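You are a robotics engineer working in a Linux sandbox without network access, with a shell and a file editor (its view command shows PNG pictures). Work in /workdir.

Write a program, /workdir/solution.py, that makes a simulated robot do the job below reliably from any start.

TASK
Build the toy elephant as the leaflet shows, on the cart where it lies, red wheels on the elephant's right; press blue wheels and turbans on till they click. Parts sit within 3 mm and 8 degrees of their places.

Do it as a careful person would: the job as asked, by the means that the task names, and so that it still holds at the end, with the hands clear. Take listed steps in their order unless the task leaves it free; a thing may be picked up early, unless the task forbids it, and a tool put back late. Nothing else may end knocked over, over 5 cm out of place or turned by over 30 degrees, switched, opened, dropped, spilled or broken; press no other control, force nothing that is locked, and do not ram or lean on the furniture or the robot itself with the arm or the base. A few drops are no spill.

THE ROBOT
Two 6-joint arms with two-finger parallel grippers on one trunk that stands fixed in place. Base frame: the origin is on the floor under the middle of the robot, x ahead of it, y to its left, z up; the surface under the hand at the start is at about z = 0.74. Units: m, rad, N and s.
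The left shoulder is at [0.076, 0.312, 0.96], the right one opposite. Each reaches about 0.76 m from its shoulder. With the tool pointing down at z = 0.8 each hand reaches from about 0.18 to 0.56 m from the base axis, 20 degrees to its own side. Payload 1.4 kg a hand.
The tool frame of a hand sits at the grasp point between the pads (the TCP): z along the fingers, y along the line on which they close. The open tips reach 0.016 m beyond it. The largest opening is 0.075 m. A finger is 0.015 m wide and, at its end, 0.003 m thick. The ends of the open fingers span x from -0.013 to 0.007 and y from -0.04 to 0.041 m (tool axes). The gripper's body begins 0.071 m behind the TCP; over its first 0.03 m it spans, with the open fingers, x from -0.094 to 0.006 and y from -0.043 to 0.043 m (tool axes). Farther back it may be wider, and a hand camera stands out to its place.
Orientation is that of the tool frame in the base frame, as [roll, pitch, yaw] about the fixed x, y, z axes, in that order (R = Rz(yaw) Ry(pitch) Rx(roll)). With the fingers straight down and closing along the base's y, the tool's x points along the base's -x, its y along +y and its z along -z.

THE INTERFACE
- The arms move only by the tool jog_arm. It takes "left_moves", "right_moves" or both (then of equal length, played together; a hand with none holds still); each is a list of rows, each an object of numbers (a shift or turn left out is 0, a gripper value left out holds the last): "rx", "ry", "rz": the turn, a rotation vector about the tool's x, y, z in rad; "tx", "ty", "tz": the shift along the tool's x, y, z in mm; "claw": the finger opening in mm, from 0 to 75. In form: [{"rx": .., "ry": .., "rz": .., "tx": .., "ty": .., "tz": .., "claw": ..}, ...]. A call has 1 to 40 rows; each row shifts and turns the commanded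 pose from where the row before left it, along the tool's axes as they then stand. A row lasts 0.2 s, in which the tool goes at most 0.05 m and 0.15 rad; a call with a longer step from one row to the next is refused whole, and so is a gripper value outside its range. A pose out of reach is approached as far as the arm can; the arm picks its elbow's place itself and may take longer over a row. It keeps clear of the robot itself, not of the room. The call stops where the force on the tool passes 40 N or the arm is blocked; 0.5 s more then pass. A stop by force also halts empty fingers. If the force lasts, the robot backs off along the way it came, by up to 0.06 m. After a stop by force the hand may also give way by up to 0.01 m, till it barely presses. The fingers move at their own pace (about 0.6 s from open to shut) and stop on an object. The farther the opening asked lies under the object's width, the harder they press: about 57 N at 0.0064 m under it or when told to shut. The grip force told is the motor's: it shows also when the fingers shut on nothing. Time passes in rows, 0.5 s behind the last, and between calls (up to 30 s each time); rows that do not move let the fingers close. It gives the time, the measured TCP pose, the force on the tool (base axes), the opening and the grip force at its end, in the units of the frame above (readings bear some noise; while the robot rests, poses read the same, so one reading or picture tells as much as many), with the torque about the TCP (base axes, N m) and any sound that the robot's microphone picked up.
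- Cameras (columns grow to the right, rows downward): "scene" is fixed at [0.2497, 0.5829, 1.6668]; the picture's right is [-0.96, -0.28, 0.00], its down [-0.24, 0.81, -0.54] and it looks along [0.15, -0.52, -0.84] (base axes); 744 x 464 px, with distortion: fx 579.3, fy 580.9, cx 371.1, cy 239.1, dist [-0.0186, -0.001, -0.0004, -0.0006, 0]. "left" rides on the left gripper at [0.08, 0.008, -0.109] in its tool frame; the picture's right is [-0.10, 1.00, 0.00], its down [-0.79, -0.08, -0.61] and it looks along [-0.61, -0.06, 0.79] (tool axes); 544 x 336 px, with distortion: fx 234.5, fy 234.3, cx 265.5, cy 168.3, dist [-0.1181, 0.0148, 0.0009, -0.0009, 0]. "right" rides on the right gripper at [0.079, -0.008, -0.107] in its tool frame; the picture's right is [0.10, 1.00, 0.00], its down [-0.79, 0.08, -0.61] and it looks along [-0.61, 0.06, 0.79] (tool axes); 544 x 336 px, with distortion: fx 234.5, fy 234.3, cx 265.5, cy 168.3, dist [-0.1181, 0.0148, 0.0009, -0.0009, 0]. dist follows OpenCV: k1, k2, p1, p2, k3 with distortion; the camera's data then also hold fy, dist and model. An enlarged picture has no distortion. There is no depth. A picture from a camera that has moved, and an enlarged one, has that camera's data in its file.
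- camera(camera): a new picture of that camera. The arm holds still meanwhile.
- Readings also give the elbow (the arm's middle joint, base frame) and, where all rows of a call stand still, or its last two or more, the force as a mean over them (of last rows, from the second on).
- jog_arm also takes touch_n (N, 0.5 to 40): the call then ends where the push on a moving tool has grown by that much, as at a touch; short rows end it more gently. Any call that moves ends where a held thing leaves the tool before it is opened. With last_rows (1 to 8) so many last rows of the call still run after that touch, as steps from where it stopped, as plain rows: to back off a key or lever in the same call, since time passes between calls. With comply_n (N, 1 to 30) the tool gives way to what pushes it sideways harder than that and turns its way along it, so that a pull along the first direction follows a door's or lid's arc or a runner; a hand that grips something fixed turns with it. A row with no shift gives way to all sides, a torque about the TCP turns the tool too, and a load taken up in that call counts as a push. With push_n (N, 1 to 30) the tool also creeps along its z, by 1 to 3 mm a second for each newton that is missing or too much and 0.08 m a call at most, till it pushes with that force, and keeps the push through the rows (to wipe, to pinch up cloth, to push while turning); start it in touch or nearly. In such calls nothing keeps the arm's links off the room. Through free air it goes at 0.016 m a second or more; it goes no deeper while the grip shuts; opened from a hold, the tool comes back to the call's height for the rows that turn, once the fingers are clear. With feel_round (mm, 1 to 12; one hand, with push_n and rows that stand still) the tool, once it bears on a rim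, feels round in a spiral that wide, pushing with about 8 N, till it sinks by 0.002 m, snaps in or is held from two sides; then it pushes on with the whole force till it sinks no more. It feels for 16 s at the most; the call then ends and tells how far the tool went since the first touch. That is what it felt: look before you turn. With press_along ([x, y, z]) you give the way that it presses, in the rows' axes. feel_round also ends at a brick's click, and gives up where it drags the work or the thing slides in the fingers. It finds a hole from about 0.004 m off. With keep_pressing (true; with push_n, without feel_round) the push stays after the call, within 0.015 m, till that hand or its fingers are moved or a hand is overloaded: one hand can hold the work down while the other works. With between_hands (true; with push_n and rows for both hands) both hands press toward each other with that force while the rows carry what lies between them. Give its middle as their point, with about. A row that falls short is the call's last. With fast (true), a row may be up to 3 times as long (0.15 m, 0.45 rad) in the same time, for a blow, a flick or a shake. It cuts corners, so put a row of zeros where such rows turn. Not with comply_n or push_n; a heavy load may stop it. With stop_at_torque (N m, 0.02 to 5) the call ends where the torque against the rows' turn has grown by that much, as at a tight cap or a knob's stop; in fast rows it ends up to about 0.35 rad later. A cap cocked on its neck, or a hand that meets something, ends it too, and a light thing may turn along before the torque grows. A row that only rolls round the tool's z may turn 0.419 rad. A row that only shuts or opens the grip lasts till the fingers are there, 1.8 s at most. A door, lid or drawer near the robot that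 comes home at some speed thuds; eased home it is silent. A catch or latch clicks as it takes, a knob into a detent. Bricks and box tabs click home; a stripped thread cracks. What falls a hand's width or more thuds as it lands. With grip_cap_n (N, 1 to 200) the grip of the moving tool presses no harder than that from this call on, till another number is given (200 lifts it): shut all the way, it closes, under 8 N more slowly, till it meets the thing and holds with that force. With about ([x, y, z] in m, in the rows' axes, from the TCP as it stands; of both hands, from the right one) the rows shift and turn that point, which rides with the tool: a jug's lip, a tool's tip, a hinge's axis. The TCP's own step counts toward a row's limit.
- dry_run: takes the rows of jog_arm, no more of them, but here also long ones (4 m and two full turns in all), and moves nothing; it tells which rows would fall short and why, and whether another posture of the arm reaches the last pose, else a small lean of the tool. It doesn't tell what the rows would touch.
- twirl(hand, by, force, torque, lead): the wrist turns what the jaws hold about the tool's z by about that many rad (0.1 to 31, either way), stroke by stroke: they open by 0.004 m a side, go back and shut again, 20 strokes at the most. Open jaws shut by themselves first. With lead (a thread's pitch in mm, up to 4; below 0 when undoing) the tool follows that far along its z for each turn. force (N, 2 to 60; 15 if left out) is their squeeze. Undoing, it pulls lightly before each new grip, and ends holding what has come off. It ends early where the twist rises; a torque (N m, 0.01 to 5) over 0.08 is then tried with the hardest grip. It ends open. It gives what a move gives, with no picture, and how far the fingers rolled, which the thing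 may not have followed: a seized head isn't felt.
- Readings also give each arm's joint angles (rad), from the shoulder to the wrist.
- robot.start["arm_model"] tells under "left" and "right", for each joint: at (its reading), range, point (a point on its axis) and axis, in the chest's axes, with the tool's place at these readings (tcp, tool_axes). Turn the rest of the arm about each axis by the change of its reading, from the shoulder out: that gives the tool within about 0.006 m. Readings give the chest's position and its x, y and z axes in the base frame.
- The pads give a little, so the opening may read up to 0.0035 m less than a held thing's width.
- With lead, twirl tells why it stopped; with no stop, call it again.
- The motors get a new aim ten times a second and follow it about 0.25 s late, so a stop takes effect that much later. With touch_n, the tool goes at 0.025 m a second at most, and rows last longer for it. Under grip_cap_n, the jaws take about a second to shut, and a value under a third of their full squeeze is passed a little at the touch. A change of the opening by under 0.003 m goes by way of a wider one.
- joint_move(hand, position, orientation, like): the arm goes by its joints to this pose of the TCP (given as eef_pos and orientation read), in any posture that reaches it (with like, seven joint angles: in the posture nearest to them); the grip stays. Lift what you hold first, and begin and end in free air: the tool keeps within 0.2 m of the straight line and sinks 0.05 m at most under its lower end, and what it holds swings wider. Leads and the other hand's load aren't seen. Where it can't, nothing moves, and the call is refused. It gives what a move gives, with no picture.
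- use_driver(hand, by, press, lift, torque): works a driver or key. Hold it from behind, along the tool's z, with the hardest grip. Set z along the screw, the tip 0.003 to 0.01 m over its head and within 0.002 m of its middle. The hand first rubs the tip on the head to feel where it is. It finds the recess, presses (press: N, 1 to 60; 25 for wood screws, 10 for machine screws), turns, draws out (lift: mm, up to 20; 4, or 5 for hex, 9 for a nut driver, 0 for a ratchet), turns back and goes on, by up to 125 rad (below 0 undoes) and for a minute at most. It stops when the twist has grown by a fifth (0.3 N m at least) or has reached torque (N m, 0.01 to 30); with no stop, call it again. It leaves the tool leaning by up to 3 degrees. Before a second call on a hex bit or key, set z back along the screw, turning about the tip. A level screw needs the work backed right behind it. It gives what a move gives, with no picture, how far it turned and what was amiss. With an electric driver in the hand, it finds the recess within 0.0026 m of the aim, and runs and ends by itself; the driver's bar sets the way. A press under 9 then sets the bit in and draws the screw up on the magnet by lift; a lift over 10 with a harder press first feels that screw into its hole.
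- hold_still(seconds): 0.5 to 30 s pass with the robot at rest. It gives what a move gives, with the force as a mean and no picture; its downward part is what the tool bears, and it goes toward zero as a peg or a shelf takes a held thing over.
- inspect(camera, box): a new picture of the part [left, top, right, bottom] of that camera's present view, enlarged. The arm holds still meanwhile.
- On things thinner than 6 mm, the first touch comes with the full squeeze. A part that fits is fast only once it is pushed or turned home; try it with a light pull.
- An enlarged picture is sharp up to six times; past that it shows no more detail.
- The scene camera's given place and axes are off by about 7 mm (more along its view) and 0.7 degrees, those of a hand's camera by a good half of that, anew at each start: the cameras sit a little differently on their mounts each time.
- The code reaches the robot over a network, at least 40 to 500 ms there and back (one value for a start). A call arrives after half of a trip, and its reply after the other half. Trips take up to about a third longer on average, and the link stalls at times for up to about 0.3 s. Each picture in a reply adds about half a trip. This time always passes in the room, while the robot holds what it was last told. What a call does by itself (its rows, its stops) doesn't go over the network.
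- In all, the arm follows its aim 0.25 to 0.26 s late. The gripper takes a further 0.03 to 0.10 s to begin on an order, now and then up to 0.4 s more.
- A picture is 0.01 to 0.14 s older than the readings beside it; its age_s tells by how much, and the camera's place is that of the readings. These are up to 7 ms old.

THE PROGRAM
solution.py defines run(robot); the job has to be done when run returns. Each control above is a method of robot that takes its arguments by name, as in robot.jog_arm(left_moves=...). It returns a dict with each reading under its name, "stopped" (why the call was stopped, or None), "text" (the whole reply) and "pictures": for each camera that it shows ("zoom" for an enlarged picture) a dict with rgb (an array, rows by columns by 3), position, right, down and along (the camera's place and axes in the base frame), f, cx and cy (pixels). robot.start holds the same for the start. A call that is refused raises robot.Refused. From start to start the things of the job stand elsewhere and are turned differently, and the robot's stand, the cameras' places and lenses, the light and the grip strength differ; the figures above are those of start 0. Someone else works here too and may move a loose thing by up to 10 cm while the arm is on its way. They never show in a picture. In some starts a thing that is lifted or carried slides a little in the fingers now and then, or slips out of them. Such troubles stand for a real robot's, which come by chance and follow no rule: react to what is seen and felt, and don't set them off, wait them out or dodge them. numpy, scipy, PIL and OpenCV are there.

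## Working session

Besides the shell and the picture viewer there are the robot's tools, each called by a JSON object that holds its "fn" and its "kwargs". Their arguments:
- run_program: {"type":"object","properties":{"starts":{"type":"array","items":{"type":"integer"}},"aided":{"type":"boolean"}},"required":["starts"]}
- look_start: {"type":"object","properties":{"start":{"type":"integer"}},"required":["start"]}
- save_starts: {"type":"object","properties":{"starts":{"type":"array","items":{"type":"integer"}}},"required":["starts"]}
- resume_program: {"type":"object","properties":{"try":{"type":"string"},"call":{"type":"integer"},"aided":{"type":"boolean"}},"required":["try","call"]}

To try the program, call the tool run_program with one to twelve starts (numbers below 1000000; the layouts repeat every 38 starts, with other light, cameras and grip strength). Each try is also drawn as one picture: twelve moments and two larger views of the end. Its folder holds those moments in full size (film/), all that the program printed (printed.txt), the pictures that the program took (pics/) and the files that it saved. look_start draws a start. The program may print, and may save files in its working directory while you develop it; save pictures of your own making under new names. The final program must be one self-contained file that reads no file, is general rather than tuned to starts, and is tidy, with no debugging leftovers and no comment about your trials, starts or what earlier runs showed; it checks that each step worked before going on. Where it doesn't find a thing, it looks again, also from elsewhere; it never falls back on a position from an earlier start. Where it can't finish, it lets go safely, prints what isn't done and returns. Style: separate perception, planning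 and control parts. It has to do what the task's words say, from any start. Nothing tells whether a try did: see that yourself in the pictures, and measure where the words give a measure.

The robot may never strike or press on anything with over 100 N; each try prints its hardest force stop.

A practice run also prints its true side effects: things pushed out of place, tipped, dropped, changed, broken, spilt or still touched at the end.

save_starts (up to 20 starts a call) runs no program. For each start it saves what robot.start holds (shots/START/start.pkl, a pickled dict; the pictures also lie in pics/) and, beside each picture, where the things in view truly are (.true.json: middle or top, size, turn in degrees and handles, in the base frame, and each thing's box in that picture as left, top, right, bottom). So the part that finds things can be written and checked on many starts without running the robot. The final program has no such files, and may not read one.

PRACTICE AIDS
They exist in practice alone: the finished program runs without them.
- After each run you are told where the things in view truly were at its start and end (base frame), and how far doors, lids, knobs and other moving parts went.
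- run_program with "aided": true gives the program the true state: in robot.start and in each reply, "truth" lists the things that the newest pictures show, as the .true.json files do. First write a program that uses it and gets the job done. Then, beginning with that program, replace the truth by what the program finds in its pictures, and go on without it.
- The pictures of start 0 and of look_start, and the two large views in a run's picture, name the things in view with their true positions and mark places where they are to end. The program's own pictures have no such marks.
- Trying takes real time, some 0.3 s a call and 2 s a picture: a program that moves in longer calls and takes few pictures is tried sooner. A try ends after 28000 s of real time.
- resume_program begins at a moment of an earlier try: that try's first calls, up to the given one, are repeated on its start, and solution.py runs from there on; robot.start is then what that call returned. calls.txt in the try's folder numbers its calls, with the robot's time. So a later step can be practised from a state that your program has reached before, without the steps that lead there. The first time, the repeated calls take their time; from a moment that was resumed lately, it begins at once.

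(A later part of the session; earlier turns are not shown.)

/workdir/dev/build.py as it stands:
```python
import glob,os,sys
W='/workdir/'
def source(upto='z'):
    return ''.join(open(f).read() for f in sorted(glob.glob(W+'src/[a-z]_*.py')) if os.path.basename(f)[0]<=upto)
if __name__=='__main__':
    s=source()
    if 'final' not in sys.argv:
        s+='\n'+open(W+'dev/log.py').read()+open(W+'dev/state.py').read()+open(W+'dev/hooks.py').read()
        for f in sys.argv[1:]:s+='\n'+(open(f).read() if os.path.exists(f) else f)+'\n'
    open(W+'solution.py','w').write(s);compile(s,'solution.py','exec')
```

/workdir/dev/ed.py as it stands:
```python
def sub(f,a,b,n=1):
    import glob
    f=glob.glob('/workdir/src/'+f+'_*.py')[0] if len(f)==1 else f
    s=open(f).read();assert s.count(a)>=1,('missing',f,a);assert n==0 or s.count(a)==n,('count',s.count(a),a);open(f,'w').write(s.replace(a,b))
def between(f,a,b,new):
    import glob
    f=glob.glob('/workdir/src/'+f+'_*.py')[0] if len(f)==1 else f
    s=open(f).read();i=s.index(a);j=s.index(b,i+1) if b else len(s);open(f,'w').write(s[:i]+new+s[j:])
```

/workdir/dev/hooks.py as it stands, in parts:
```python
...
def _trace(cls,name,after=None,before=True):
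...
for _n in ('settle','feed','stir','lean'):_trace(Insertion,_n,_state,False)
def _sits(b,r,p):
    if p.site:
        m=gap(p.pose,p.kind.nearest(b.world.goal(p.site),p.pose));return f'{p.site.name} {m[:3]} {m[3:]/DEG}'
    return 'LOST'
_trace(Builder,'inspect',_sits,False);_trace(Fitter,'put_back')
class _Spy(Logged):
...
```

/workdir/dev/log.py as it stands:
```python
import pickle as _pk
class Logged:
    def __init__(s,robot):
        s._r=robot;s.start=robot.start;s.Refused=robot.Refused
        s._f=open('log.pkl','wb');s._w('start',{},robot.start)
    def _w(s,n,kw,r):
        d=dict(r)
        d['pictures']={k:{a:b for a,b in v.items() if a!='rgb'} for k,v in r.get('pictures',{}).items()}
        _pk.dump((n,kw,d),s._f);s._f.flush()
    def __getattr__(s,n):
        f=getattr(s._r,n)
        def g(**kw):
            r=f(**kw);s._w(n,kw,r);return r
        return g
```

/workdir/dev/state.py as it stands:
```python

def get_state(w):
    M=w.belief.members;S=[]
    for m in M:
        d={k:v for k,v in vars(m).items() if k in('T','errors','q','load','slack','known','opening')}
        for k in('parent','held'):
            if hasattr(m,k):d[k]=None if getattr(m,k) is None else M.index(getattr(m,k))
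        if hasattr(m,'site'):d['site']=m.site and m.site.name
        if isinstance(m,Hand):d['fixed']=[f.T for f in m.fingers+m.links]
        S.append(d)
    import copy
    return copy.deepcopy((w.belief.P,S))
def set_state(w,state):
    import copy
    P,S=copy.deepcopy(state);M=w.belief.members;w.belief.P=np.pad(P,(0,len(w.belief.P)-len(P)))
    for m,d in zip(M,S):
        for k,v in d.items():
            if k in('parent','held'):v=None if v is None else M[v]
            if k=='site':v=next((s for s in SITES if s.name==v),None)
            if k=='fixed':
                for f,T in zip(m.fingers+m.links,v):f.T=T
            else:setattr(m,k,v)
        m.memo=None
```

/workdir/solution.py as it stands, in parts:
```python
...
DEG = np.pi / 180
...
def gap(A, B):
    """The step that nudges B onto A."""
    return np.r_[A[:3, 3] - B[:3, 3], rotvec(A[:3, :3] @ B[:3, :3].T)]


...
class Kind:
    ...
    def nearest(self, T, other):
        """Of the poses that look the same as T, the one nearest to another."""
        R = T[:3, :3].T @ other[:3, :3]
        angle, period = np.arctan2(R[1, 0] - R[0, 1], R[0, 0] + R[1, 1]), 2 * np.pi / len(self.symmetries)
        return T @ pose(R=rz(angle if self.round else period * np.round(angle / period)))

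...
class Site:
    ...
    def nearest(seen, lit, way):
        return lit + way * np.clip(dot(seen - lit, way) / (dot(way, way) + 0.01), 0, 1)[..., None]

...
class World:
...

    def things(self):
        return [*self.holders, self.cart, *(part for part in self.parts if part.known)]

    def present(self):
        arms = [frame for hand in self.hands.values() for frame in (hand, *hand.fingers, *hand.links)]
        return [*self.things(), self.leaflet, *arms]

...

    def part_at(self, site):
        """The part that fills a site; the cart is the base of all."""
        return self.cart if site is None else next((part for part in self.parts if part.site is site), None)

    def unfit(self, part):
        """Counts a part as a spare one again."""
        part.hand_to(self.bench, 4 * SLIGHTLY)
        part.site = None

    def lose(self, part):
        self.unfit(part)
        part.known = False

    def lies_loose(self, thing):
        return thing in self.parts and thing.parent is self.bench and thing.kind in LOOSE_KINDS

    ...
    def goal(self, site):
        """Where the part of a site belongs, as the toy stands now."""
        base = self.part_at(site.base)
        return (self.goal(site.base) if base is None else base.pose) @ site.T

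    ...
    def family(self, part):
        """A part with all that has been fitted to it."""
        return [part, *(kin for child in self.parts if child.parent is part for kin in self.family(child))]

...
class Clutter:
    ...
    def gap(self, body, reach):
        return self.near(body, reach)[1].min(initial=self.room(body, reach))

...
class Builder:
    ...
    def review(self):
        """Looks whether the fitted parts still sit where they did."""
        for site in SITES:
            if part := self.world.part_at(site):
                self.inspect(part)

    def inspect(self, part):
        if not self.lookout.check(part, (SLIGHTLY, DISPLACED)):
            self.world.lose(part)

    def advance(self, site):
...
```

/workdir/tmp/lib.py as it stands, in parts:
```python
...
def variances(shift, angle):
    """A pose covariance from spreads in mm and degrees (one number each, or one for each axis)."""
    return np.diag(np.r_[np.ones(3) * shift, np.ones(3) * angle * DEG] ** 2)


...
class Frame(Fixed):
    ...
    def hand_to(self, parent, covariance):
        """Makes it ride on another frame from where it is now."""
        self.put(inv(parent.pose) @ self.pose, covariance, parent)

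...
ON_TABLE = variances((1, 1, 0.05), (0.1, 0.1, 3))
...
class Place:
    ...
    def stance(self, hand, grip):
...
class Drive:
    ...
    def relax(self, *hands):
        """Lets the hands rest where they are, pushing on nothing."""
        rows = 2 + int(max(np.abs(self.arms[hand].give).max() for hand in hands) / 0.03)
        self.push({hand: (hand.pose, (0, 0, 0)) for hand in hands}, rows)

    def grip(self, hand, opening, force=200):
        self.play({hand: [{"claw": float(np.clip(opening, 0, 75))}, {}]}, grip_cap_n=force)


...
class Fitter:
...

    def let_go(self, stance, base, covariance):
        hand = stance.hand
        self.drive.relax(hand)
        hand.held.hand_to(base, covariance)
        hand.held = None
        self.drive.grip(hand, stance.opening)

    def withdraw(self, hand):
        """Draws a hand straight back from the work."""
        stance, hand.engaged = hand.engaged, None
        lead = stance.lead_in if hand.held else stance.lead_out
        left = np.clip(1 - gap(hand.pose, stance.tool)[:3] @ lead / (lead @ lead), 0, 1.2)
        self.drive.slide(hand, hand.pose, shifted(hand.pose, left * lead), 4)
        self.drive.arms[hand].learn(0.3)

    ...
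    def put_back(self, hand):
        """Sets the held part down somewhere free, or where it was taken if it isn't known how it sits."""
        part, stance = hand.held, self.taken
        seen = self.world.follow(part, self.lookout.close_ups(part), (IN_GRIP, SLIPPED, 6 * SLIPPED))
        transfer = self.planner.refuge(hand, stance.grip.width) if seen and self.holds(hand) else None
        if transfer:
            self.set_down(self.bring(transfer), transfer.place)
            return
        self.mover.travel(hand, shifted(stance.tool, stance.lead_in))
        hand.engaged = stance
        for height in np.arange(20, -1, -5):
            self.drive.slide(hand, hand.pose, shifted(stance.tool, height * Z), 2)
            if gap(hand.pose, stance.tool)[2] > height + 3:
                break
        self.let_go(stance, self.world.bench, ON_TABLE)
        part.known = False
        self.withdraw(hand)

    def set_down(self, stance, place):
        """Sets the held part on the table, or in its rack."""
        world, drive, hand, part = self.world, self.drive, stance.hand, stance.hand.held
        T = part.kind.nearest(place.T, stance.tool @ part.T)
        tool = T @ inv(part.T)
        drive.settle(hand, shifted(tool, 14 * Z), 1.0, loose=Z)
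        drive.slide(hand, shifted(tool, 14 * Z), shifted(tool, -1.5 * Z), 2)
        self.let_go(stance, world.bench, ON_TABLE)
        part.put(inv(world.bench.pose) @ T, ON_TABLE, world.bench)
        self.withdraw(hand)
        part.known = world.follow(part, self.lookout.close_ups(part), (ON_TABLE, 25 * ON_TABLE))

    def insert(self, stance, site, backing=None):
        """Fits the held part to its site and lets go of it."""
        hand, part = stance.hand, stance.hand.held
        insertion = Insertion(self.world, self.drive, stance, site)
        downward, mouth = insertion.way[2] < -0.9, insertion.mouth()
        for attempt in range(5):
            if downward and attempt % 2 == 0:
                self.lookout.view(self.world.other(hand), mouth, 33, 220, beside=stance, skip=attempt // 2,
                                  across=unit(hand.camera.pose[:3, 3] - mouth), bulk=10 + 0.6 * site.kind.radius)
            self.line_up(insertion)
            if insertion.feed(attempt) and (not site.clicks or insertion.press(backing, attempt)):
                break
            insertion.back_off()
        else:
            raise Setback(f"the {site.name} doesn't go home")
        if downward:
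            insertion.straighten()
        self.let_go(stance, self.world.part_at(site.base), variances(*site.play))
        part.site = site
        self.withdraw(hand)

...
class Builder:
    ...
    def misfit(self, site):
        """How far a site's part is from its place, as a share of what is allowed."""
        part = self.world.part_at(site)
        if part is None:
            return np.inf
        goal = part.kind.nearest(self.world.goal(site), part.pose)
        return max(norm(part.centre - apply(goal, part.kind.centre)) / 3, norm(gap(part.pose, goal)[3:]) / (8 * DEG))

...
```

View /workdir/tmp/v.png

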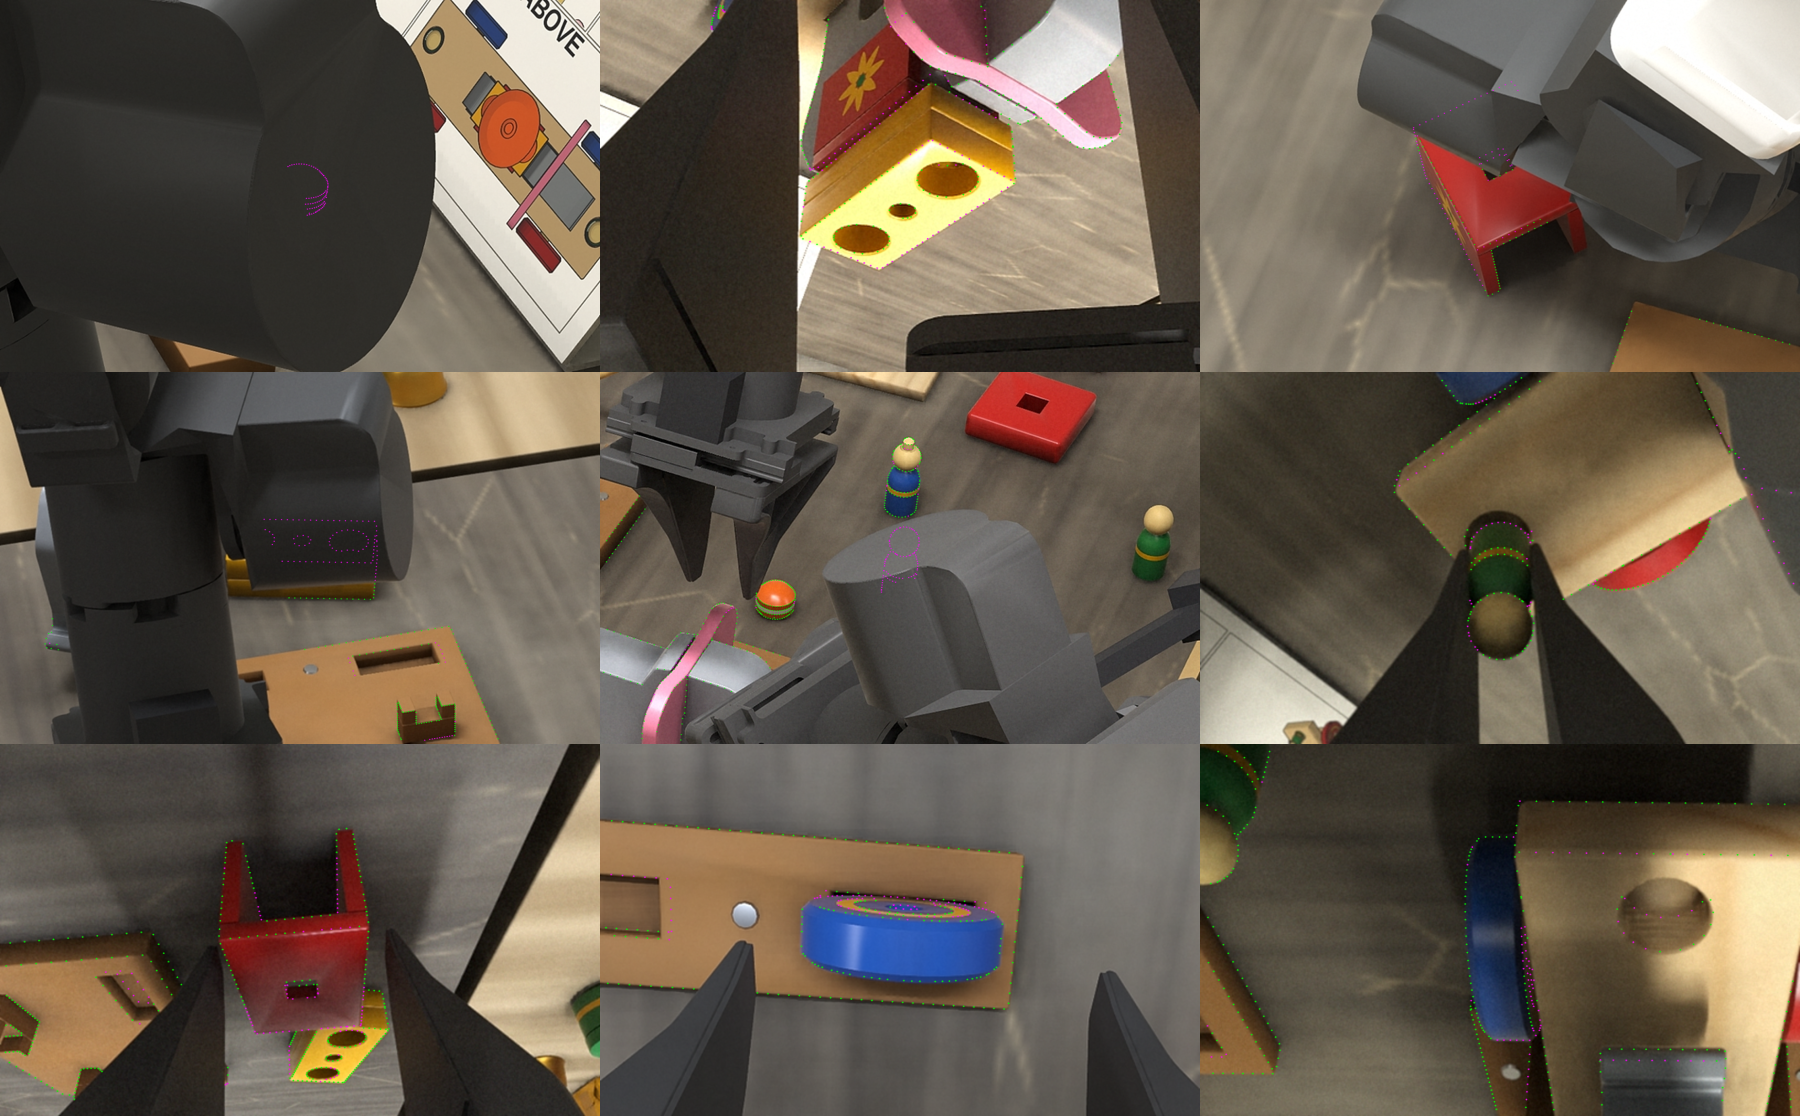

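```bash
cd /workdir && cat > tmp/e.py <<'EOF'
from ed import *
between('f','    def things(self):','    def present(','''    def things(self):
        roots = [part for part in (self.cart, *self.parts) if part.known and part.site is None]
        return [*self.holders, *(kin for part in roots for kin in self.family(part))]

''')
between('f','    def part_at(','    def unfit(','''    def part_at(self, site):
        """The part that fills a site; the cart is the base of all, and what has clicked goes with its base."""
        if site is None:
            return self.cart
        base = self.part_at(site.base)
        return next((part for part in self.parts if part.parent is base and (part.site is site or site.clicks)), None)

''')
sub('f','''    def lose(self, part):
''','''    def lose(self, part):
        """Counts a part as missing, and with it all that merely stood on it."""
        for child in self.parts:
            if child.parent is part and not child.site.clicks:
                self.lose(child)
''')
sub('k','''            if part := self.world.part_at(site):
                self.inspect(part)

    def inspect(self, part):
        """Looks at a fitted part till it is seen in its place, or thrice out of it."""
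        site, before, sightings = part.site, part.T, []
''','''            if self.world.part_at(site):
                self.inspect(site)

    def inspect(self, site):
        """Looks at a fitted part till it is seen in its place, or thrice out of it."""
        part = self.world.part_at(site)
        before, sightings = part.T, []
''')
sub('k','            self.inspect(part)\n','            self.inspect(site)\n')
between('dev/hooks.py','def _sits(',"_trace(Builder,'inspect'",'''def _sits(b,r,site):
    if p:=b.world.part_at(site):
        m=gap(p.pose,p.kind.nearest(b.world.goal(site),p.pose));return f'{site.name} {b.misfit(site):.2f} {m[:3]} {m[3:]/DEG}'
    return 'LOST'
''')
EOF
PYTHONPATH=dev python tmp/e.py; python dev/build.py 'MOST_SETBACKS=3'; python -m pyflakes solution.py 2>&1 | head; sleep 200; cat /tmp/bash_jobs.1000/d6cce3ee4388/stdout | tail -8; rm -rf runs/019* runs/020* runs/021*
```

```text
python3.13: No module named pyflakes
9 [383.  80.] 62s clear-gua:l0.1(0,0)>
10 [383. 180.] 94s clear-ele:l0.0(0,0)> clear-ele:r0.0(-0,0)>[38s] gua:r5.1(-10,-10)>[6s]
11 [433.  80.] 60s clear-rid:l0.0(0,0)>
12 [433.  30.] 77s clear-sad:l0.0(10,10)> clear-par:r0.0(-1,-1)>[12s]
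13 [483.  80.] 57s clear-ele:l0.2(20,20)>
14 [533.  80.] 62s clear-gua:r0.8(40,40)> par:r6.8(23,19)>
15 [433. 180.] 54s clear-ele:l0.0(10,10)> clear-rid:l0.0(0,0)>
16 [383. 130.] 62s
```

```bash
cd /workdir && cat > tmp/e.py <<'EOF'
from ed import *
between('j','    def let_go(','    def withdraw(','''    def let_go(self, stance, site=None):
        hand, part = stance.hand, stance.hand.held
        self.drive.relax(hand)
        if site:
            part.hand_to(self.world.part_at(site.base), variances(*site.play))
        else:
            part.hand_to(self.world.bench, ON_TABLE)
        hand.held, part.site = None, site
        self.drive.grip(hand, stance.opening)

''')
sub('j','self.let_go(stance, self.world.bench, ON_TABLE)','self.let_go(stance)')
sub('j','self.let_go(stance, world.bench, ON_TABLE)','self.let_go(stance)')
sub('j','''        self.let_go(stance, self.world.part_at(site.base), variances(*site.play))
        part.site = site
''','''        self.let_go(stance, site)
''')
EOF
PYTHONPATH=dev python tmp/e.py; python dev/build.py 'MOST_SETBACKS=3'; sleep 60; cat /tmp/bash_jobs.1000/d6cce3ee4388/stdout | tail -4
```

```text
14 [533.  80.] 62s clear-gua:r0.8(40,40)> par:r6.8(23,19)>
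15 [433. 180.] 54s clear-ele:l0.0(10,10)> clear-rid:l0.0(0,0)>
16 [383. 130.] 62s
17 [533.  80.] 66s clear-sea:l0.4(10,10)> clear-sad:l1.2(30,30)> clear-tur:l1.2(0,0)> par:r9.6(56,49)>
```

{"fn": "run_program", "kwargs": {"starts": [1,3,6,7,8,11,12,13,14,15,16,18], "aided": true}}

```text
start 1: the program ran to its end; ended at 1543 s after 1062 calls; force stops 0; side effects: none; picture: runs/023_start1/film.png
truly, at the start (base frame, m): red wheel with axle middle [0.368, 0.33, 0.768], turned -69.0 degrees; red wheel with axle middle [0.448, 0.33, 0.768], turned -69.0 degrees; wooden elephant middle [0.589, 0.4, 0.791], turned -37.0 degrees; elephant ears middle [0.583, -0.057, 0.77], turned -90.0 degrees; red saddle middle [0.318, 0.423, 0.76], turned 153.0 degrees; yellow seat middle [0.293, 0.333, 0.751], turned 140.0 degrees; toy parasol middle [0.616, -0.18, 0.776], turned 106.0 degrees; blue rider middle [0.364, 0.012, 0.764], turned -29.0 degrees; green guard middle [0.282, -0.195, 0.762], turned -131.0 degrees; blue rider middle [0.678, 0.088, 0.764], turned -47.0 degrees; green guard middle [0.505, -0.142, 0.762], turned -95.0 degrees; blue wheel middle [0.368, -0.02, 0.768], turned 180.0 degrees; blue wheel middle [0.448, -0.02, 0.768], turned 180.0 degrees; orange turban middle [0.472, -0.092, 0.748], turned 94.0 degrees; orange turban middle [0.459, -0.175, 0.748], turned -64.0 degrees; gilt spire middle [0.323, -0.43, 0.76], turned -90.0 degrees
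truly, at the end (base frame, m): red wheel with axle middle [0.563, 0.128, 0.767], turned -1.0 degrees; red wheel with axle middle [0.403, 0.129, 0.767], turned 0.0 degrees; wooden elephant middle [0.461, 0.13, 0.839], turned 179.0 degrees; elephant ears middle [0.433, 0.131, 0.866], turned -91.0 degrees; red saddle middle [0.487, 0.129, 0.862], turned 179.0 degrees; yellow seat middle [0.487, 0.129, 0.893], turned -180.0 degrees; toy parasol middle [0.487, 0.129, 0.943], turned 33.0 degrees; blue rider middle [0.465, 0.129, 0.916], turned 5.0 degrees; green guard middle [0.595, 0.128, 0.805], turned -97.0 degrees; blue rider middle [0.51, 0.129, 0.916], turned 15.0 degrees; green guard middle [0.37, 0.131, 0.805], turned -91.0 degrees; blue wheel middle [0.563, 0.09, 0.767], turned -1.0 degrees; blue wheel middle [0.403, 0.091, 0.767], turned 0.0 degrees; orange turban middle [0.465, 0.129, 0.942], turned 106.0 degrees; orange turban middle [0.51, 0.129, 0.942], turned -79.0 degrees; pine toy cart middle [0.483, 0.13, 0.776], turned 179.0 degrees
[811] ## Setback at the front guard: the front guard doesn't go home
[931] ## Setback at the front guard: the front guard doesn't go home
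[1062] ## The elephant is built.

start 3: the program ran to its end; ended at 1568 s after 914 calls; force stops 0; side effects: none; picture: runs/023_start3/film.png
truly, at the start (base frame, m): red wheel with axle middle [0.318, 0.28, 0.768], turned -69.0 degrees; red wheel with axle middle [0.398, 0.28, 0.768], turned -69.0 degrees; wooden elephant middle [0.579, 0.307, 0.791], turned 36.0 degrees; elephant ears middle [0.533, -0.107, 0.77], turned -90.0 degrees; red saddle middle [0.321, 0.153, 0.76], turned 172.0 degrees; yellow seat middle [0.238, 0.128, 0.751], turned -126.0 degrees; toy parasol middle [0.263, -0.341, 0.776], turned 24.0 degrees; blue rider middle [0.339, -0.239, 0.764], turned -98.0 degrees; green guard middle [0.598, -0.015, 0.762], turned -172.0 degrees; blue rider middle [0.261, -0.059, 0.764], turned 69.0 degrees; green guard middle [0.446, -0.234, 0.762], turned 52.0 degrees; blue wheel middle [0.318, -0.07, 0.768], turned 180.0 degrees; blue wheel middle [0.398, -0.07, 0.768], turned 180.0 degrees; orange turban middle [0.275, -0.206, 0.748], turned 147.0 degrees; orange turban middle [0.471, -0.282, 0.748], turned -34.0 degrees; pine toy cart middle [0.433, 0.08, 0.776], turned 180.0 degrees
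truly, at the end (base frame, m): red wheel with axle middle [0.353, 0.079, 0.767], turned 0.0 degrees; red wheel with axle middle [0.513, 0.078, 0.767], turned 0.0 degrees; wooden elephant middle [0.411, 0.08, 0.839], turned 179.0 degrees; elephant ears middle [0.382, 0.08, 0.866], turned -91.0 degrees; red saddle middle [0.437, 0.079, 0.862], turned 179.0 degrees; yellow seat middle [0.437, 0.08, 0.893], turned -1.0 degrees; toy parasol middle [0.437, 0.08, 0.943], turned 8.0 degrees; blue rider middle [0.414, 0.08, 0.916], turned -27.0 degrees; green guard middle [0.546, 0.079, 0.805], turned -95.0 degrees; blue rider middle [0.46, 0.08, 0.916], turned -172.0 degrees; green guard middle [0.32, 0.08, 0.805], turned -169.0 degrees; blue wheel middle [0.512, 0.04, 0.767], turned 179.0 degrees; blue wheel middle [0.353, 0.041, 0.767], turned 180.0 degrees; orange turban middle [0.46, 0.08, 0.942], turned -125.0 degrees; orange turban middle [0.414, 0.08, 0.942], turned 68.0 degrees; pine toy cart middle [0.433, 0.079, 0.776], turned 180.0 degrees
[729] ## Setback at the rear guard: the guard sits badly in the hand
[780] ## Setback at the rear guard: stopped in row 14 (left hand): the held thing left the tool; the commanded pose is now the measured one
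[914] ## The elephant is built.

start 6: the program ran to its end; ended at 1243 s after 856 calls; force stops 0; side effects: none; picture: runs/023_start6/film.png
truly, at the start (base frame, m): red wheel with axle middle [0.318, 0.28, 0.768], turned -69.0 degrees; red wheel with axle middle [0.398, 0.28, 0.768], turned -69.0 degrees; wooden elephant middle [0.535, 0.392, 0.791], turned -144.0 degrees; elephant ears middle [0.533, -0.107, 0.77], turned -90.0 degrees; red saddle middle [0.493, 0.25, 0.76], turned -99.0 degrees; yellow seat middle [0.599, 0.24, 0.751], turned 151.0 degrees; toy parasol middle [0.483, -0.233, 0.776], turned -96.0 degrees; blue rider middle [0.342, -0.176, 0.764], turned -49.0 degrees; green guard middle [0.473, -0.141, 0.762], turned 59.0 degrees; blue rider middle [0.636, 0.103, 0.764], turned 159.0 degrees; green guard middle [0.379, -0.277, 0.762], turned 124.0 degrees; blue wheel middle [0.318, -0.07, 0.768], turned -180.0 degrees; blue wheel middle [0.398, -0.07, 0.768], turned -180.0 degrees; orange turban middle [0.614, -0.117, 0.748], turned 115.0 degrees; orange turban middle [0.468, -0.063, 0.748], turned 170.0 degrees; gilt spire middle [0.273, -0.48, 0.76], turned -90.0 degrees
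truly, at the end (base frame, m): red wheel with axle middle [0.352, 0.079, 0.767], turned 1.0 degrees; red wheel with axle middle [0.513, 0.079, 0.767], turned 1.0 degrees; wooden elephant middle [0.411, 0.08, 0.839], turned -180.0 degrees; elephant ears middle [0.382, 0.079, 0.866], turned -90.0 degrees; red saddle middle [0.437, 0.08, 0.862], turned 1.0 degrees; yellow seat middle [0.436, 0.08, 0.893], turned -180.0 degrees; toy parasol middle [0.436, 0.079, 0.943], turned 6.0 degrees; blue rider middle [0.414, 0.079, 0.916], turned -21.0 degrees; green guard middle [0.546, 0.081, 0.805], turned 30.0 degrees; green guard middle [0.32, 0.08, 0.805], turned 172.0 degrees; blue wheel middle [0.353, 0.041, 0.767], turned -180.0 degrees; blue wheel middle [0.513, 0.041, 0.767], turned 1.0 degrees; orange turban middle [0.414, 0.079, 0.942], turned -145.0 degrees; pine toy cart middle [0.433, 0.08, 0.776], turned -180.0 degrees; gilt spire middle [0.273, -0.48, 0.76], turned -90.0 degrees; green altar block middle [0.283, -0.62, 0.753], turned -86.0 degrees
[611] ## Setback at the parasol: it doesn't sit in its place
[741] ## Setback at the front guard: the guard isn't seen in the hand
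[856] ## The elephant is built.

start 7: the program ran to its end; ended at 1384 s after 819 calls; force stops 0; side effects: none; picture: runs/023_start7/film.png
truly, at the start (base frame, m): red wheel with axle middle [0.368, 0.18, 0.768], turned -69.0 degrees; red wheel with axle middle [0.448, 0.18, 0.768], turned -69.0 degrees; wooden elephant middle [0.663, 0.221, 0.791], turned 6.0 degrees; elephant ears middle [0.583, -0.207, 0.77], turned -90.0 degrees; red saddle middle [0.342, 0.068, 0.76], turned -123.0 degrees; yellow seat middle [0.321, 0.287, 0.751], turned 16.0 degrees; toy parasol middle [0.342, -0.312, 0.776], turned 20.0 degrees; blue rider middle [0.29, -0.078, 0.764], turned -37.0 degrees; green guard middle [0.537, -0.153, 0.762], turned 175.0 degrees; blue rider middle [0.506, -0.275, 0.764], turned -139.0 degrees; green guard middle [0.533, -0.215, 0.762], turned 159.0 degrees; blue wheel middle [0.368, -0.17, 0.768], turned 180.0 degrees; blue wheel middle [0.448, -0.17, 0.768], turned 180.0 degrees; orange turban middle [0.56, -0.09, 0.748], turned 121.0 degrees; orange turban middle [0.342, -0.388, 0.748], turned 2.0 degrees; pine toy cart middle [0.483, -0.02, 0.776], turned 180.0 degrees
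truly, at the end (base frame, m): red wheel with axle middle [0.403, -0.022, 0.767], turned -180.0 degrees; red wheel with axle middle [0.563, -0.022, 0.767], turned 0.0 degrees; wooden elephant middle [0.461, -0.021, 0.839], turned 180.0 degrees; elephant ears middle [0.433, -0.021, 0.866], turned -91.0 degrees; red saddle middle [0.487, -0.021, 0.862], turned 180.0 degrees; yellow seat middle [0.486, -0.021, 0.893], turned 0.0 degrees; toy parasol middle [0.486, -0.021, 0.943], turned 179.0 degrees; blue rider middle [0.508, -0.021, 0.916], turned -66.0 degrees; green guard middle [0.37, -0.02, 0.805], turned 52.0 degrees; blue rider middle [0.464, -0.02, 0.916], turned -93.0 degrees; green guard middle [0.595, -0.021, 0.805], turned -82.0 degrees; blue wheel middle [0.403, -0.06, 0.767], turned 180.0 degrees; blue wheel middle [0.563, -0.06, 0.767], turned 180.0 degrees; orange turban middle [0.508, -0.021, 0.942], turned -54.0 degrees; orange turban middle [0.464, -0.02, 0.942], turned 3.0 degrees; pine toy cart middle [0.483, -0.021, 0.776], turned 180.0 degrees
[712] ## Setback at the front guard: the guard isn't seen in the hand
[819] ## The elephant is built.

start 8: the program ran to its end; ended at 2041 s after 1023 calls; force stops 0; side effects: none; picture: runs/023_start8/film.png
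truly, at the start (base frame, m): red wheel with axle middle [0.268, 0.33, 0.768], turned -69.0 degrees; red wheel with axle middle [0.348, 0.33, 0.768], turned -69.0 degrees; wooden elephant middle [0.537, 0.394, 0.791], turned -79.0 degrees; elephant ears middle [0.483, -0.057, 0.77], turned -90.0 degrees; red saddle middle [0.372, 0.451, 0.76], turned 53.0 degrees; yellow seat middle [0.495, 0.217, 0.751], turned 178.0 degrees; toy parasol middle [0.326, 0.031, 0.776], turned 65.0 degrees; blue rider middle [0.198, 0.055, 0.764], turned 149.0 degrees; green guard middle [0.185, 0.171, 0.762], turned 124.0 degrees; blue rider middle [0.404, -0.222, 0.764], turned 168.0 degrees; green guard middle [0.297, -0.121, 0.762], turned 29.0 degrees; blue wheel middle [0.268, -0.02, 0.768], turned 180.0 degrees; blue wheel middle [0.348, -0.02, 0.768], turned 180.0 degrees; orange turban middle [0.556, -0.065, 0.748], turned 50.0 degrees; orange turban middle [0.274, -0.197, 0.748], turned 35.0 degrees; pine toy cart middle [0.383, 0.13, 0.776], turned 180.0 degrees
truly, at the end (base frame, m): red wheel with axle middle [0.463, 0.128, 0.767], turned 0.0 degrees; wooden elephant middle [0.361, 0.129, 0.839], turned 180.0 degrees; elephant ears middle [0.332, 0.13, 0.866], turned -90.0 degrees; green guard middle [0.269, -0.101, 0.762], turned 127.0 degrees; blue wheel middle [0.303, 0.09, 0.767], turned 1.0 degrees; green altar block middle [0.233, -0.57, 0.753], turned -86.0 degrees; gilt spire middle [0.223, -0.43, 0.76], turned -90.0 degrees; green roof tier middle [0.298, -0.469, 0.748], turned -84.0 degrees; orange roof tier middle [0.298, -0.393, 0.748], turned -89.0 degrees; pine shrine floor middle [0.403, -0.63, 0.754], turned -90.0 degrees; pine shrine roof middle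 [0.438, -0.385, 0.772], turned -88.0 degrees; gold parcel middle [0.463, 0.715, 0.757], turned -87.0 degrees
[735] ## Setback at the rear guard: no clear path
[824] ## Setback at the front guard: the guard isn't seen in the hand
[881] ## Setback at the front guard: the guard isn't seen in the hand
[941] ## Setback at the front guard: the guard isn't seen in the hand
[1009] ## Setback at the front guard: the guard isn't seen in the hand
[1023] ## Stopped, since the guard isn't seen in the hand. Not done: front guard.

start 11: the program ran to its end; ended at 1556 s after 1070 calls; force stops 0; side effects: none; picture: runs/023_start11/film.png
truly, at the start (base frame, m): red wheel with axle middle [0.318, 0.28, 0.768], turned -69.0 degrees; red wheel with axle middle [0.398, 0.28, 0.768], turned -69.0 degrees; wooden elephant middle [0.587, 0.361, 0.791], turned 167.0 degrees; elephant ears middle [0.533, -0.107, 0.77], turned -90.0 degrees; red saddle middle [0.465, 0.348, 0.76], turned -86.0 degrees; yellow seat middle [0.264, 0.167, 0.751], turned -87.0 degrees; toy parasol middle [0.344, -0.184, 0.776], turned 180.0 degrees; blue rider middle [0.369, 0.006, 0.764], turned 0.0 degrees; green guard middle [0.392, -0.277, 0.762], turned -56.0 degrees; blue rider middle [0.624, -0.14, 0.764], turned -155.0 degrees; green guard middle [0.486, -0.007, 0.762], turned 6.0 degrees; blue wheel middle [0.318, -0.07, 0.768], turned 180.0 degrees; blue wheel middle [0.398, -0.07, 0.768], turned 180.0 degrees; orange turban middle [0.656, -0.237, 0.748], turned -49.0 degrees; orange turban middle [0.237, -0.2, 0.748], turned -177.0 degrees; gilt spire middle [0.273, -0.48, 0.76], turned -90.0 degrees
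truly, at the end (base frame, m): red wheel with axle middle [0.352, 0.079, 0.767], turned -180.0 degrees; red wheel with axle middle [0.512, 0.079, 0.767], turned 0.0 degrees; wooden elephant middle [0.411, 0.08, 0.839], turned -180.0 degrees; elephant ears middle [0.382, 0.08, 0.866], turned -90.0 degrees; red saddle middle [0.437, 0.08, 0.862], turned 0.0 degrees; yellow seat middle [0.436, 0.08, 0.893], turned -1.0 degrees; toy parasol middle [0.435, 0.08, 0.943], turned -20.0 degrees; blue rider middle [0.458, 0.081, 0.916], turned 15.0 degrees; green guard middle [0.319, 0.08, 0.805], turned -175.0 degrees; blue rider middle [0.414, 0.081, 0.916], turned -122.0 degrees; green guard middle [0.545, 0.08, 0.805], turned 49.0 degrees; blue wheel middle [0.352, 0.041, 0.767], turned 179.0 degrees; blue wheel middle [0.512, 0.041, 0.767], turned 180.0 degrees; orange turban middle [0.414, 0.081, 0.942], turned -17.0 degrees; orange turban middle [0.458, 0.081, 0.942], turned -57.0 degrees; pine toy cart middle [0.432, 0.08, 0.776], turned 180.0 degrees
[603] ## Setback at the parasol: the parasol sits badly in the hand
[696] ## Setback at the parasol: it doesn't sit in its place
[917] ## Setback at the rear guard: the hand doesn't get to its pose
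[1070] ## The elephant is built.

start 12: the program ran to its end; ended at 1549 s after 936 calls; force stops 0; side effects: none; picture: runs/023_start12/film.png
truly, at the start (base frame, m): red wheel with axle middle [0.318, 0.23, 0.768], turned -69.0 degrees; red wheel with axle middle [0.398, 0.23, 0.768], turned -69.0 degrees; wooden elephant middle [0.545, 0.261, 0.791], turned 175.0 degrees; elephant ears middle [0.533, -0.157, 0.77], turned -90.0 degrees; red saddle middle [0.523, 0.111, 0.76], turned -91.0 degrees; yellow seat middle [0.24, 0.097, 0.751], turned 132.0 degrees; toy parasol middle [0.48, -0.058, 0.776], turned 94.0 degrees; blue rider middle [0.414, -0.266, 0.764], turned 145.0 degrees; green guard middle [0.494, -0.216, 0.762], turned 132.0 degrees; blue rider middle [0.24, -0.083, 0.764], turned -120.0 degrees; green guard middle [0.365, -0.203, 0.762], turned 127.0 degrees; blue wheel middle [0.318, -0.12, 0.768], turned 180.0 degrees; blue wheel middle [0.398, -0.12, 0.768], turned 180.0 degrees; orange turban middle [0.239, -0.004, 0.748], turned -157.0 degrees; orange turban middle [0.592, -0.084, 0.748], turned -92.0 degrees; pine toy cart middle [0.433, 0.03, 0.776], turned 180.0 degrees
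truly, at the end (base frame, m): red wheel with axle middle [0.354, 0.028, 0.767], turned -180.0 degrees; red wheel with axle middle [0.513, 0.029, 0.767], turned 0.0 degrees; wooden elephant middle [0.412, 0.03, 0.839], turned -180.0 degrees; elephant ears middle [0.383, 0.03, 0.866], turned -90.0 degrees; red saddle middle [0.438, 0.029, 0.862], turned 0.0 degrees; yellow seat middle [0.437, 0.03, 0.893], turned -180.0 degrees; toy parasol middle [0.436, 0.03, 0.943], turned -169.0 degrees; blue rider middle [0.414, 0.03, 0.916], turned -128.0 degrees; green guard middle [0.321, 0.029, 0.805], turned 177.0 degrees; blue rider middle [0.46, 0.03, 0.916], turned -43.0 degrees; green guard middle [0.547, 0.029, 0.805], turned 127.0 degrees; blue wheel middle [0.354, -0.01, 0.767], turned 179.0 degrees; blue wheel middle [0.513, -0.009, 0.767], turned 0.0 degrees; orange turban middle [0.414, 0.03, 0.942], turned 142.0 degrees; orange turban middle [0.46, 0.03, 0.942], turned -74.0 degrees; pine toy cart middle [0.433, 0.029, 0.776], turned 180.0 degrees
[746] ## Setback at the front guard: the guard isn't seen in the hand
[812] ## Setback at the front guard: the guard isn't seen in the hand
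[936] ## The elephant is built.

start 13: the program ran to its end; ended at 1903 s after 717 calls; force stops 0; side effects: toy wheel is still touched; picture: runs/023_start13/film.png
truly, at the start (base frame, m): red wheel with axle middle [0.368, 0.28, 0.768], turned -69.0 degrees; red wheel with axle middle [0.448, 0.28, 0.768], turned -69.0 degrees; wooden elephant middle [0.573, 0.242, 0.791], turned -57.0 degrees; elephant ears middle [0.583, -0.107, 0.77], turned -90.0 degrees; red saddle middle [0.616, 0.419, 0.76], turned -18.0 degrees; yellow seat middle [0.348, 0.412, 0.751], turned -129.0 degrees; toy parasol middle [0.431, -0.116, 0.776], turned 101.0 degrees; blue rider middle [0.28, -0.165, 0.764], turned -29.0 degrees; green guard middle [0.285, -0.01, 0.762], turned 47.0 degrees; blue rider middle [0.388, -0.215, 0.764], turned -20.0 degrees; green guard middle [0.513, -0.171, 0.762], turned -176.0 degrees; blue wheel middle [0.368, -0.07, 0.768], turned 180.0 degrees; blue wheel middle [0.448, -0.07, 0.768], turned 180.0 degrees; orange turban middle [0.593, -0.252, 0.748], turned 117.0 degrees; orange turban middle [0.271, -0.086, 0.748], turned 33.0 degrees; gilt spire middle [0.323, -0.48, 0.76], turned -90.0 degrees
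truly, at the end (base frame, m): red wheel with axle middle [0.562, 0.083, 0.768], turned -3.0 degrees; red wheel with axle middle [0.402, 0.079, 0.767], turned -12.0 degrees; wooden elephant middle [0.466, 0.38, 0.791], turned 0.0 degrees; elephant ears middle [0.583, -0.107, 0.77], turned -90.0 degrees; red saddle middle [0.616, 0.419, 0.76], turned -18.0 degrees; yellow seat middle [0.348, 0.412, 0.751], turned -129.0 degrees; toy parasol middle [0.431, -0.116, 0.776], turned 101.0 degrees; blue rider middle [0.28, -0.165, 0.764], turned -29.0 degrees; green guard middle [0.285, -0.01, 0.762], turned 47.0 degrees; blue rider middle [0.388, -0.215, 0.764], turned -20.0 degrees; green guard middle [0.513, -0.171, 0.762], turned -176.0 degrees; blue wheel middle [0.368, -0.07, 0.768], turned 180.0 degrees; blue wheel middle [0.346, -0.15, 0.778], turned 39.0 degrees; orange turban middle [0.593, -0.252, 0.748], turned 117.0 degrees; orange turban middle [0.271, -0.086, 0.748], turned 33.0 degrees; pine toy cart middle [0.482, 0.079, 0.776], turned 180.0 degrees
[626] ## Setback at the front blue wheel: the hand doesn't get to its pose
[645] ## Setback at the front blue wheel: the hand doesn't get to its pose
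[661] ## Setback at the front blue wheel: the hand doesn't get to its pose
[675] ## Setback at the front blue wheel: the hand doesn't get to its pose
[717] ## Stopped, since the hand doesn't get to its pose. Not done: front blue wheel, rear blue wheel, elephant, ears, saddle, seat, rear rider, front rider, rear turban, front turban, parasol, rear guard, front guard.

start 14: the program ran to its end; ended at 1339 s after 902 calls; force stops 0; side effects: none; picture: runs/023_start14/film.png
truly, at the start (base frame, m): red wheel with axle middle [0.418, 0.28, 0.768], turned -69.0 degrees; red wheel with axle middle [0.498, 0.28, 0.768], turned -69.0 degrees; wooden elephant middle [0.633, 0.398, 0.791], turned 147.0 degrees; elephant ears middle [0.633, -0.107, 0.77], turned -90.0 degrees; red saddle middle [0.329, 0.147, 0.76], turned -90.0 degrees; yellow seat middle [0.342, 0.318, 0.751], turned -109.0 degrees; toy parasol middle [0.621, -0.257, 0.775], turned -160.0 degrees; blue rider middle [0.396, 0.173, 0.764], turned -152.0 degrees; green guard middle [0.345, 0.0, 0.762], turned -143.0 degrees; blue rider middle [0.357, -0.138, 0.764], turned 132.0 degrees; green guard middle [0.593, 0.019, 0.762], turned 160.0 degrees; blue wheel middle [0.418, -0.07, 0.768], turned 180.0 degrees; blue wheel middle [0.498, -0.07, 0.768], turned 180.0 degrees; orange turban middle [0.509, -0.149, 0.748], turned -116.0 degrees; orange turban middle [0.367, -0.278, 0.748], turned -50.0 degrees; jar middle [0.463, 0.555, 0.756], turned -90.0 degrees
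truly, at the end (base frame, m): red wheel with axle middle [0.453, 0.078, 0.767], turned 1.0 degrees; wooden elephant middle [0.511, 0.08, 0.839], turned -180.0 degrees; elephant ears middle [0.483, 0.08, 0.866], turned -90.0 degrees; red saddle middle [0.537, 0.08, 0.862], turned 1.0 degrees; yellow seat middle [0.537, 0.08, 0.893], turned -177.0 degrees; toy parasol middle [0.536, 0.08, 0.943], turned 155.0 degrees; green guard middle [0.646, 0.08, 0.805], turned 129.0 degrees; blue rider middle [0.559, 0.082, 0.916], turned -136.0 degrees; green guard middle [0.42, 0.079, 0.805], turned 128.0 degrees; blue wheel middle [0.614, 0.041, 0.767], turned 0.0 degrees; blue wheel middle [0.453, 0.04, 0.767], turned -180.0 degrees; orange turban middle [0.515, 0.08, 0.942], turned -41.0 degrees; orange turban middle [0.559, 0.082, 0.942], turned -33.0 degrees; pine toy cart middle [0.533, 0.08, 0.776], turned -180.0 degrees; gilt spire middle [0.373, -0.48, 0.76], turned -90.0 degrees; green altar block middle [0.383, -0.62, 0.753], turned -86.0 degrees
[334] ## Setback at the elephant: the elephant isn't seen in the hand
[902] ## The elephant is built.

start 15: the program ran to its end; ended at 1507 s after 882 calls; force stops 0; side effects: none; picture: runs/023_start15/film.png
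truly, at the start (base frame, m): red wheel with axle middle [0.318, 0.38, 0.768], turned -69.0 degrees; red wheel with axle middle [0.398, 0.38, 0.768], turned -69.0 degrees; wooden elephant middle [0.552, 0.377, 0.791], turned -107.0 degrees; elephant ears middle [0.533, -0.007, 0.77], turned -90.0 degrees; red saddle middle [0.566, 0.525, 0.76], turned -19.0 degrees; yellow seat middle [0.244, 0.445, 0.751], turned 80.0 degrees; toy parasol middle [0.266, -0.117, 0.776], turned 37.0 degrees; blue rider middle [0.631, -0.095, 0.764], turned -106.0 degrees; green guard middle [0.474, 0.04, 0.762], turned 63.0 degrees; blue rider middle [0.344, 0.114, 0.764], turned 138.0 degrees; green guard middle [0.388, -0.119, 0.762], turned -44.0 degrees; blue wheel middle [0.318, 0.03, 0.768], turned 180.0 degrees; blue wheel middle [0.398, 0.03, 0.768], turned 180.0 degrees; orange turban middle [0.456, -0.022, 0.748], turned -16.0 degrees; orange turban middle [0.366, -0.068, 0.748], turned -14.0 degrees; gilt spire middle [0.273, -0.38, 0.76], turned -90.0 degrees
truly, at the end (base frame, m): red wheel with axle middle [0.513, 0.179, 0.767], turned 1.0 degrees; red wheel with axle middle [0.353, 0.179, 0.767], turned -180.0 degrees; wooden elephant middle [0.411, 0.179, 0.839], turned 180.0 degrees; elephant ears middle [0.383, 0.179, 0.866], turned -90.0 degrees; red saddle middle [0.436, 0.179, 0.862], turned 0.0 degrees; yellow seat middle [0.436, 0.179, 0.893], turned 0.0 degrees; toy parasol middle [0.436, 0.179, 0.943], turned 31.0 degrees; blue rider middle [0.459, 0.179, 0.916], turned -15.0 degrees; green guard middle [0.546, 0.18, 0.805], turned -74.0 degrees; blue rider middle [0.414, 0.179, 0.916], turned -102.0 degrees; green guard middle [0.319, 0.18, 0.805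], turned 120.0 degrees; blue wheel middle [0.513, 0.141, 0.767], turned 0.0 degrees; blue wheel middle [0.353, 0.141, 0.767], turned 0.0 degrees; orange turban middle [0.459, 0.179, 0.942], turned 89.0 degrees; orange turban middle [0.414, 0.179, 0.942], turned 0.0 degrees; pine toy cart middle [0.433, 0.18, 0.776], turned 180.0 degrees
[697] ## Setback at the parasol: it doesn't sit in its place
[882] ## The elephant is built.

start 16: the program ran to its end; ended at 1890 s after 1267 calls; force stops 0; side effects: none; picture: runs/023_start16/film.png
truly, at the start (base frame, m): red wheel with axle middle [0.268, 0.33, 0.768], turned -69.0 degrees; red wheel with axle middle [0.348, 0.33, 0.768], turned -69.0 degrees; wooden elephant middle [0.51, 0.448, 0.791], turned 79.0 degrees; elephant ears middle [0.483, -0.057, 0.77], turned -90.0 degrees; red saddle middle [0.3, 0.452, 0.76], turned 119.0 degrees; yellow seat middle [0.522, 0.216, 0.751], turned -63.0 degrees; toy parasol middle [0.302, -0.173, 0.776], turned 95.0 degrees; blue rider middle [0.188, 0.089, 0.764], turned 84.0 degrees; green guard middle [0.29, -0.236, 0.762], turned -131.0 degrees; blue rider middle [0.424, -0.138, 0.764], turned -142.0 degrees; green guard middle [0.219, -0.08, 0.762], turned -72.0 degrees; blue wheel middle [0.268, -0.02, 0.768], turned -180.0 degrees; blue wheel middle [0.348, -0.02, 0.768], turned -180.0 degrees; orange turban middle [0.424, 0.027, 0.748], turned 68.0 degrees; orange turban middle [0.272, -0.104, 0.748], turned -161.0 degrees; pine toy cart middle [0.383, 0.13, 0.776], turned -180.0 degrees
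truly, at the end (base frame, m): red wheel with axle middle [0.463, 0.129, 0.767], turned 0.0 degrees; red wheel with axle middle [0.303, 0.128, 0.767], turned -180.0 degrees; wooden elephant middle [0.381, 0.009, 0.796], turned -162.0 degrees; elephant ears middle [0.35, -0.004, 0.776], turned 109.0 degrees; red saddle middle [0.4, 0.014, 0.766], turned -162.0 degrees; yellow seat middle [0.402, -0.025, 0.764], turned 4.0 degrees; toy parasol middle [0.407, -0.081, 0.767], turned -175.0 degrees; blue rider middle [0.426, -0.05, 0.756], turned 13.0 degrees; green guard middle [0.287, -0.237, 0.762], turned -129.0 degrees; blue rider middle [0.377, -0.095, 0.75], turned -74.0 degrees; green guard middle [0.495, 0.13, 0.805], turned 17.0 degrees; blue wheel middle [0.303, 0.09, 0.767], turned 1.0 degrees; orange turban middle [0.351, -0.101, 0.751], turned 102.0 degrees; orange turban middle [0.43, -0.075, 0.751], turned 147.0 degrees; green altar block middle [0.233, -0.57, 0.753], turned -86.0 degrees; gilt spire middle [0.223, -0.43, 0.76], turned -90.0 degrees
[745] ## Setback at the front guard: the guard isn't seen in the hand
[916] ## Setback at the elephant: no way to do it was found
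[1039] ## Setback at the elephant: no way to do it was found
[1142] ## Setback at the elephant: the elephant isn't where it was
[1266] ## Setback at the elephant: no way to do it was found
[1267] ## Stopped, since no way to do it was found. Not done: elephant, ears, saddle, seat, rear rider, front rider, rear turban, front turban, parasol, front guard.

start 18: the program ran to its end; ended at 1397 s after 1023 calls; force stops 0; side effects: none; picture: runs/023_start18/film.png
truly, at the start (base frame, m): red wheel with axle middle [0.318, 0.18, 0.768], turned -69.0 degrees; red wheel with axle middle [0.398, 0.18, 0.768], turned -69.0 degrees; wooden elephant middle [0.642, 0.224, 0.791], turned -29.0 degrees; elephant ears middle [0.533, -0.207, 0.77], turned -90.0 degrees; red saddle middle [0.244, 0.298, 0.76], turned 105.0 degrees; yellow seat middle [0.345, 0.073, 0.751], turned -8.0 degrees; toy parasol middle [0.292, -0.24, 0.776], turned -123.0 degrees; blue rider middle [0.227, -0.085, 0.764], turned 48.0 degrees; green guard middle [0.268, -0.072, 0.762], turned 84.0 degrees; blue rider middle [0.343, -0.392, 0.764], turned 113.0 degrees; green guard middle [0.466, -0.387, 0.762], turned 74.0 degrees; blue wheel middle [0.318, -0.17, 0.768], turned 180.0 degrees; blue wheel middle [0.398, -0.17, 0.768], turned 180.0 degrees; orange turban middle [0.356, -0.102, 0.748], turned 103.0 degrees; orange turban middle [0.697, -0.335, 0.748], turned -156.0 degrees; pine toy cart middle [0.433, -0.02, 0.776], turned 180.0 degrees
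truly, at the end (base frame, m): red wheel with axle middle [0.353, -0.021, 0.767], turned 0.0 degrees; red wheel with axle middle [0.513, -0.022, 0.767], turned -1.0 degrees; wooden elephant middle [0.411, -0.02, 0.839], turned 180.0 degrees; elephant ears middle [0.383, -0.021, 0.866], turned -91.0 degrees; red saddle middle [0.437, -0.021, 0.862], turned 180.0 degrees; yellow seat middle [0.437, -0.02, 0.893], turned 0.0 degrees; toy parasol middle [0.437, -0.02, 0.943], turned -155.0 degrees; blue rider middle [0.459, -0.02, 0.916], turned 146.0 degrees; green guard middle [0.32, -0.02, 0.805], turned 169.0 degrees; blue rider middle [0.414, -0.02, 0.916], turned 86.0 degrees; green guard middle [0.546, -0.021, 0.805], turned 171.0 degrees; blue wheel middle [0.513, -0.06, 0.767], turned 179.0 degrees; blue wheel middle [0.353, -0.059, 0.767], turned 180.0 degrees; orange turban middle [0.414, -0.02, 0.942], turned -164.0 degrees; orange turban middle [0.459, -0.02, 0.942], turned -68.0 degrees; pine toy cart middle [0.433, -0.02, 0.776], turned 179.0 degrees
[681] ## Setback at the parasol: the arm fell short
[684] ## Setback at the parasol: the arm fell short
[875] ## Setback at the front guard: the front guard doesn't go home
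[1023] ## The elephant is built.
```

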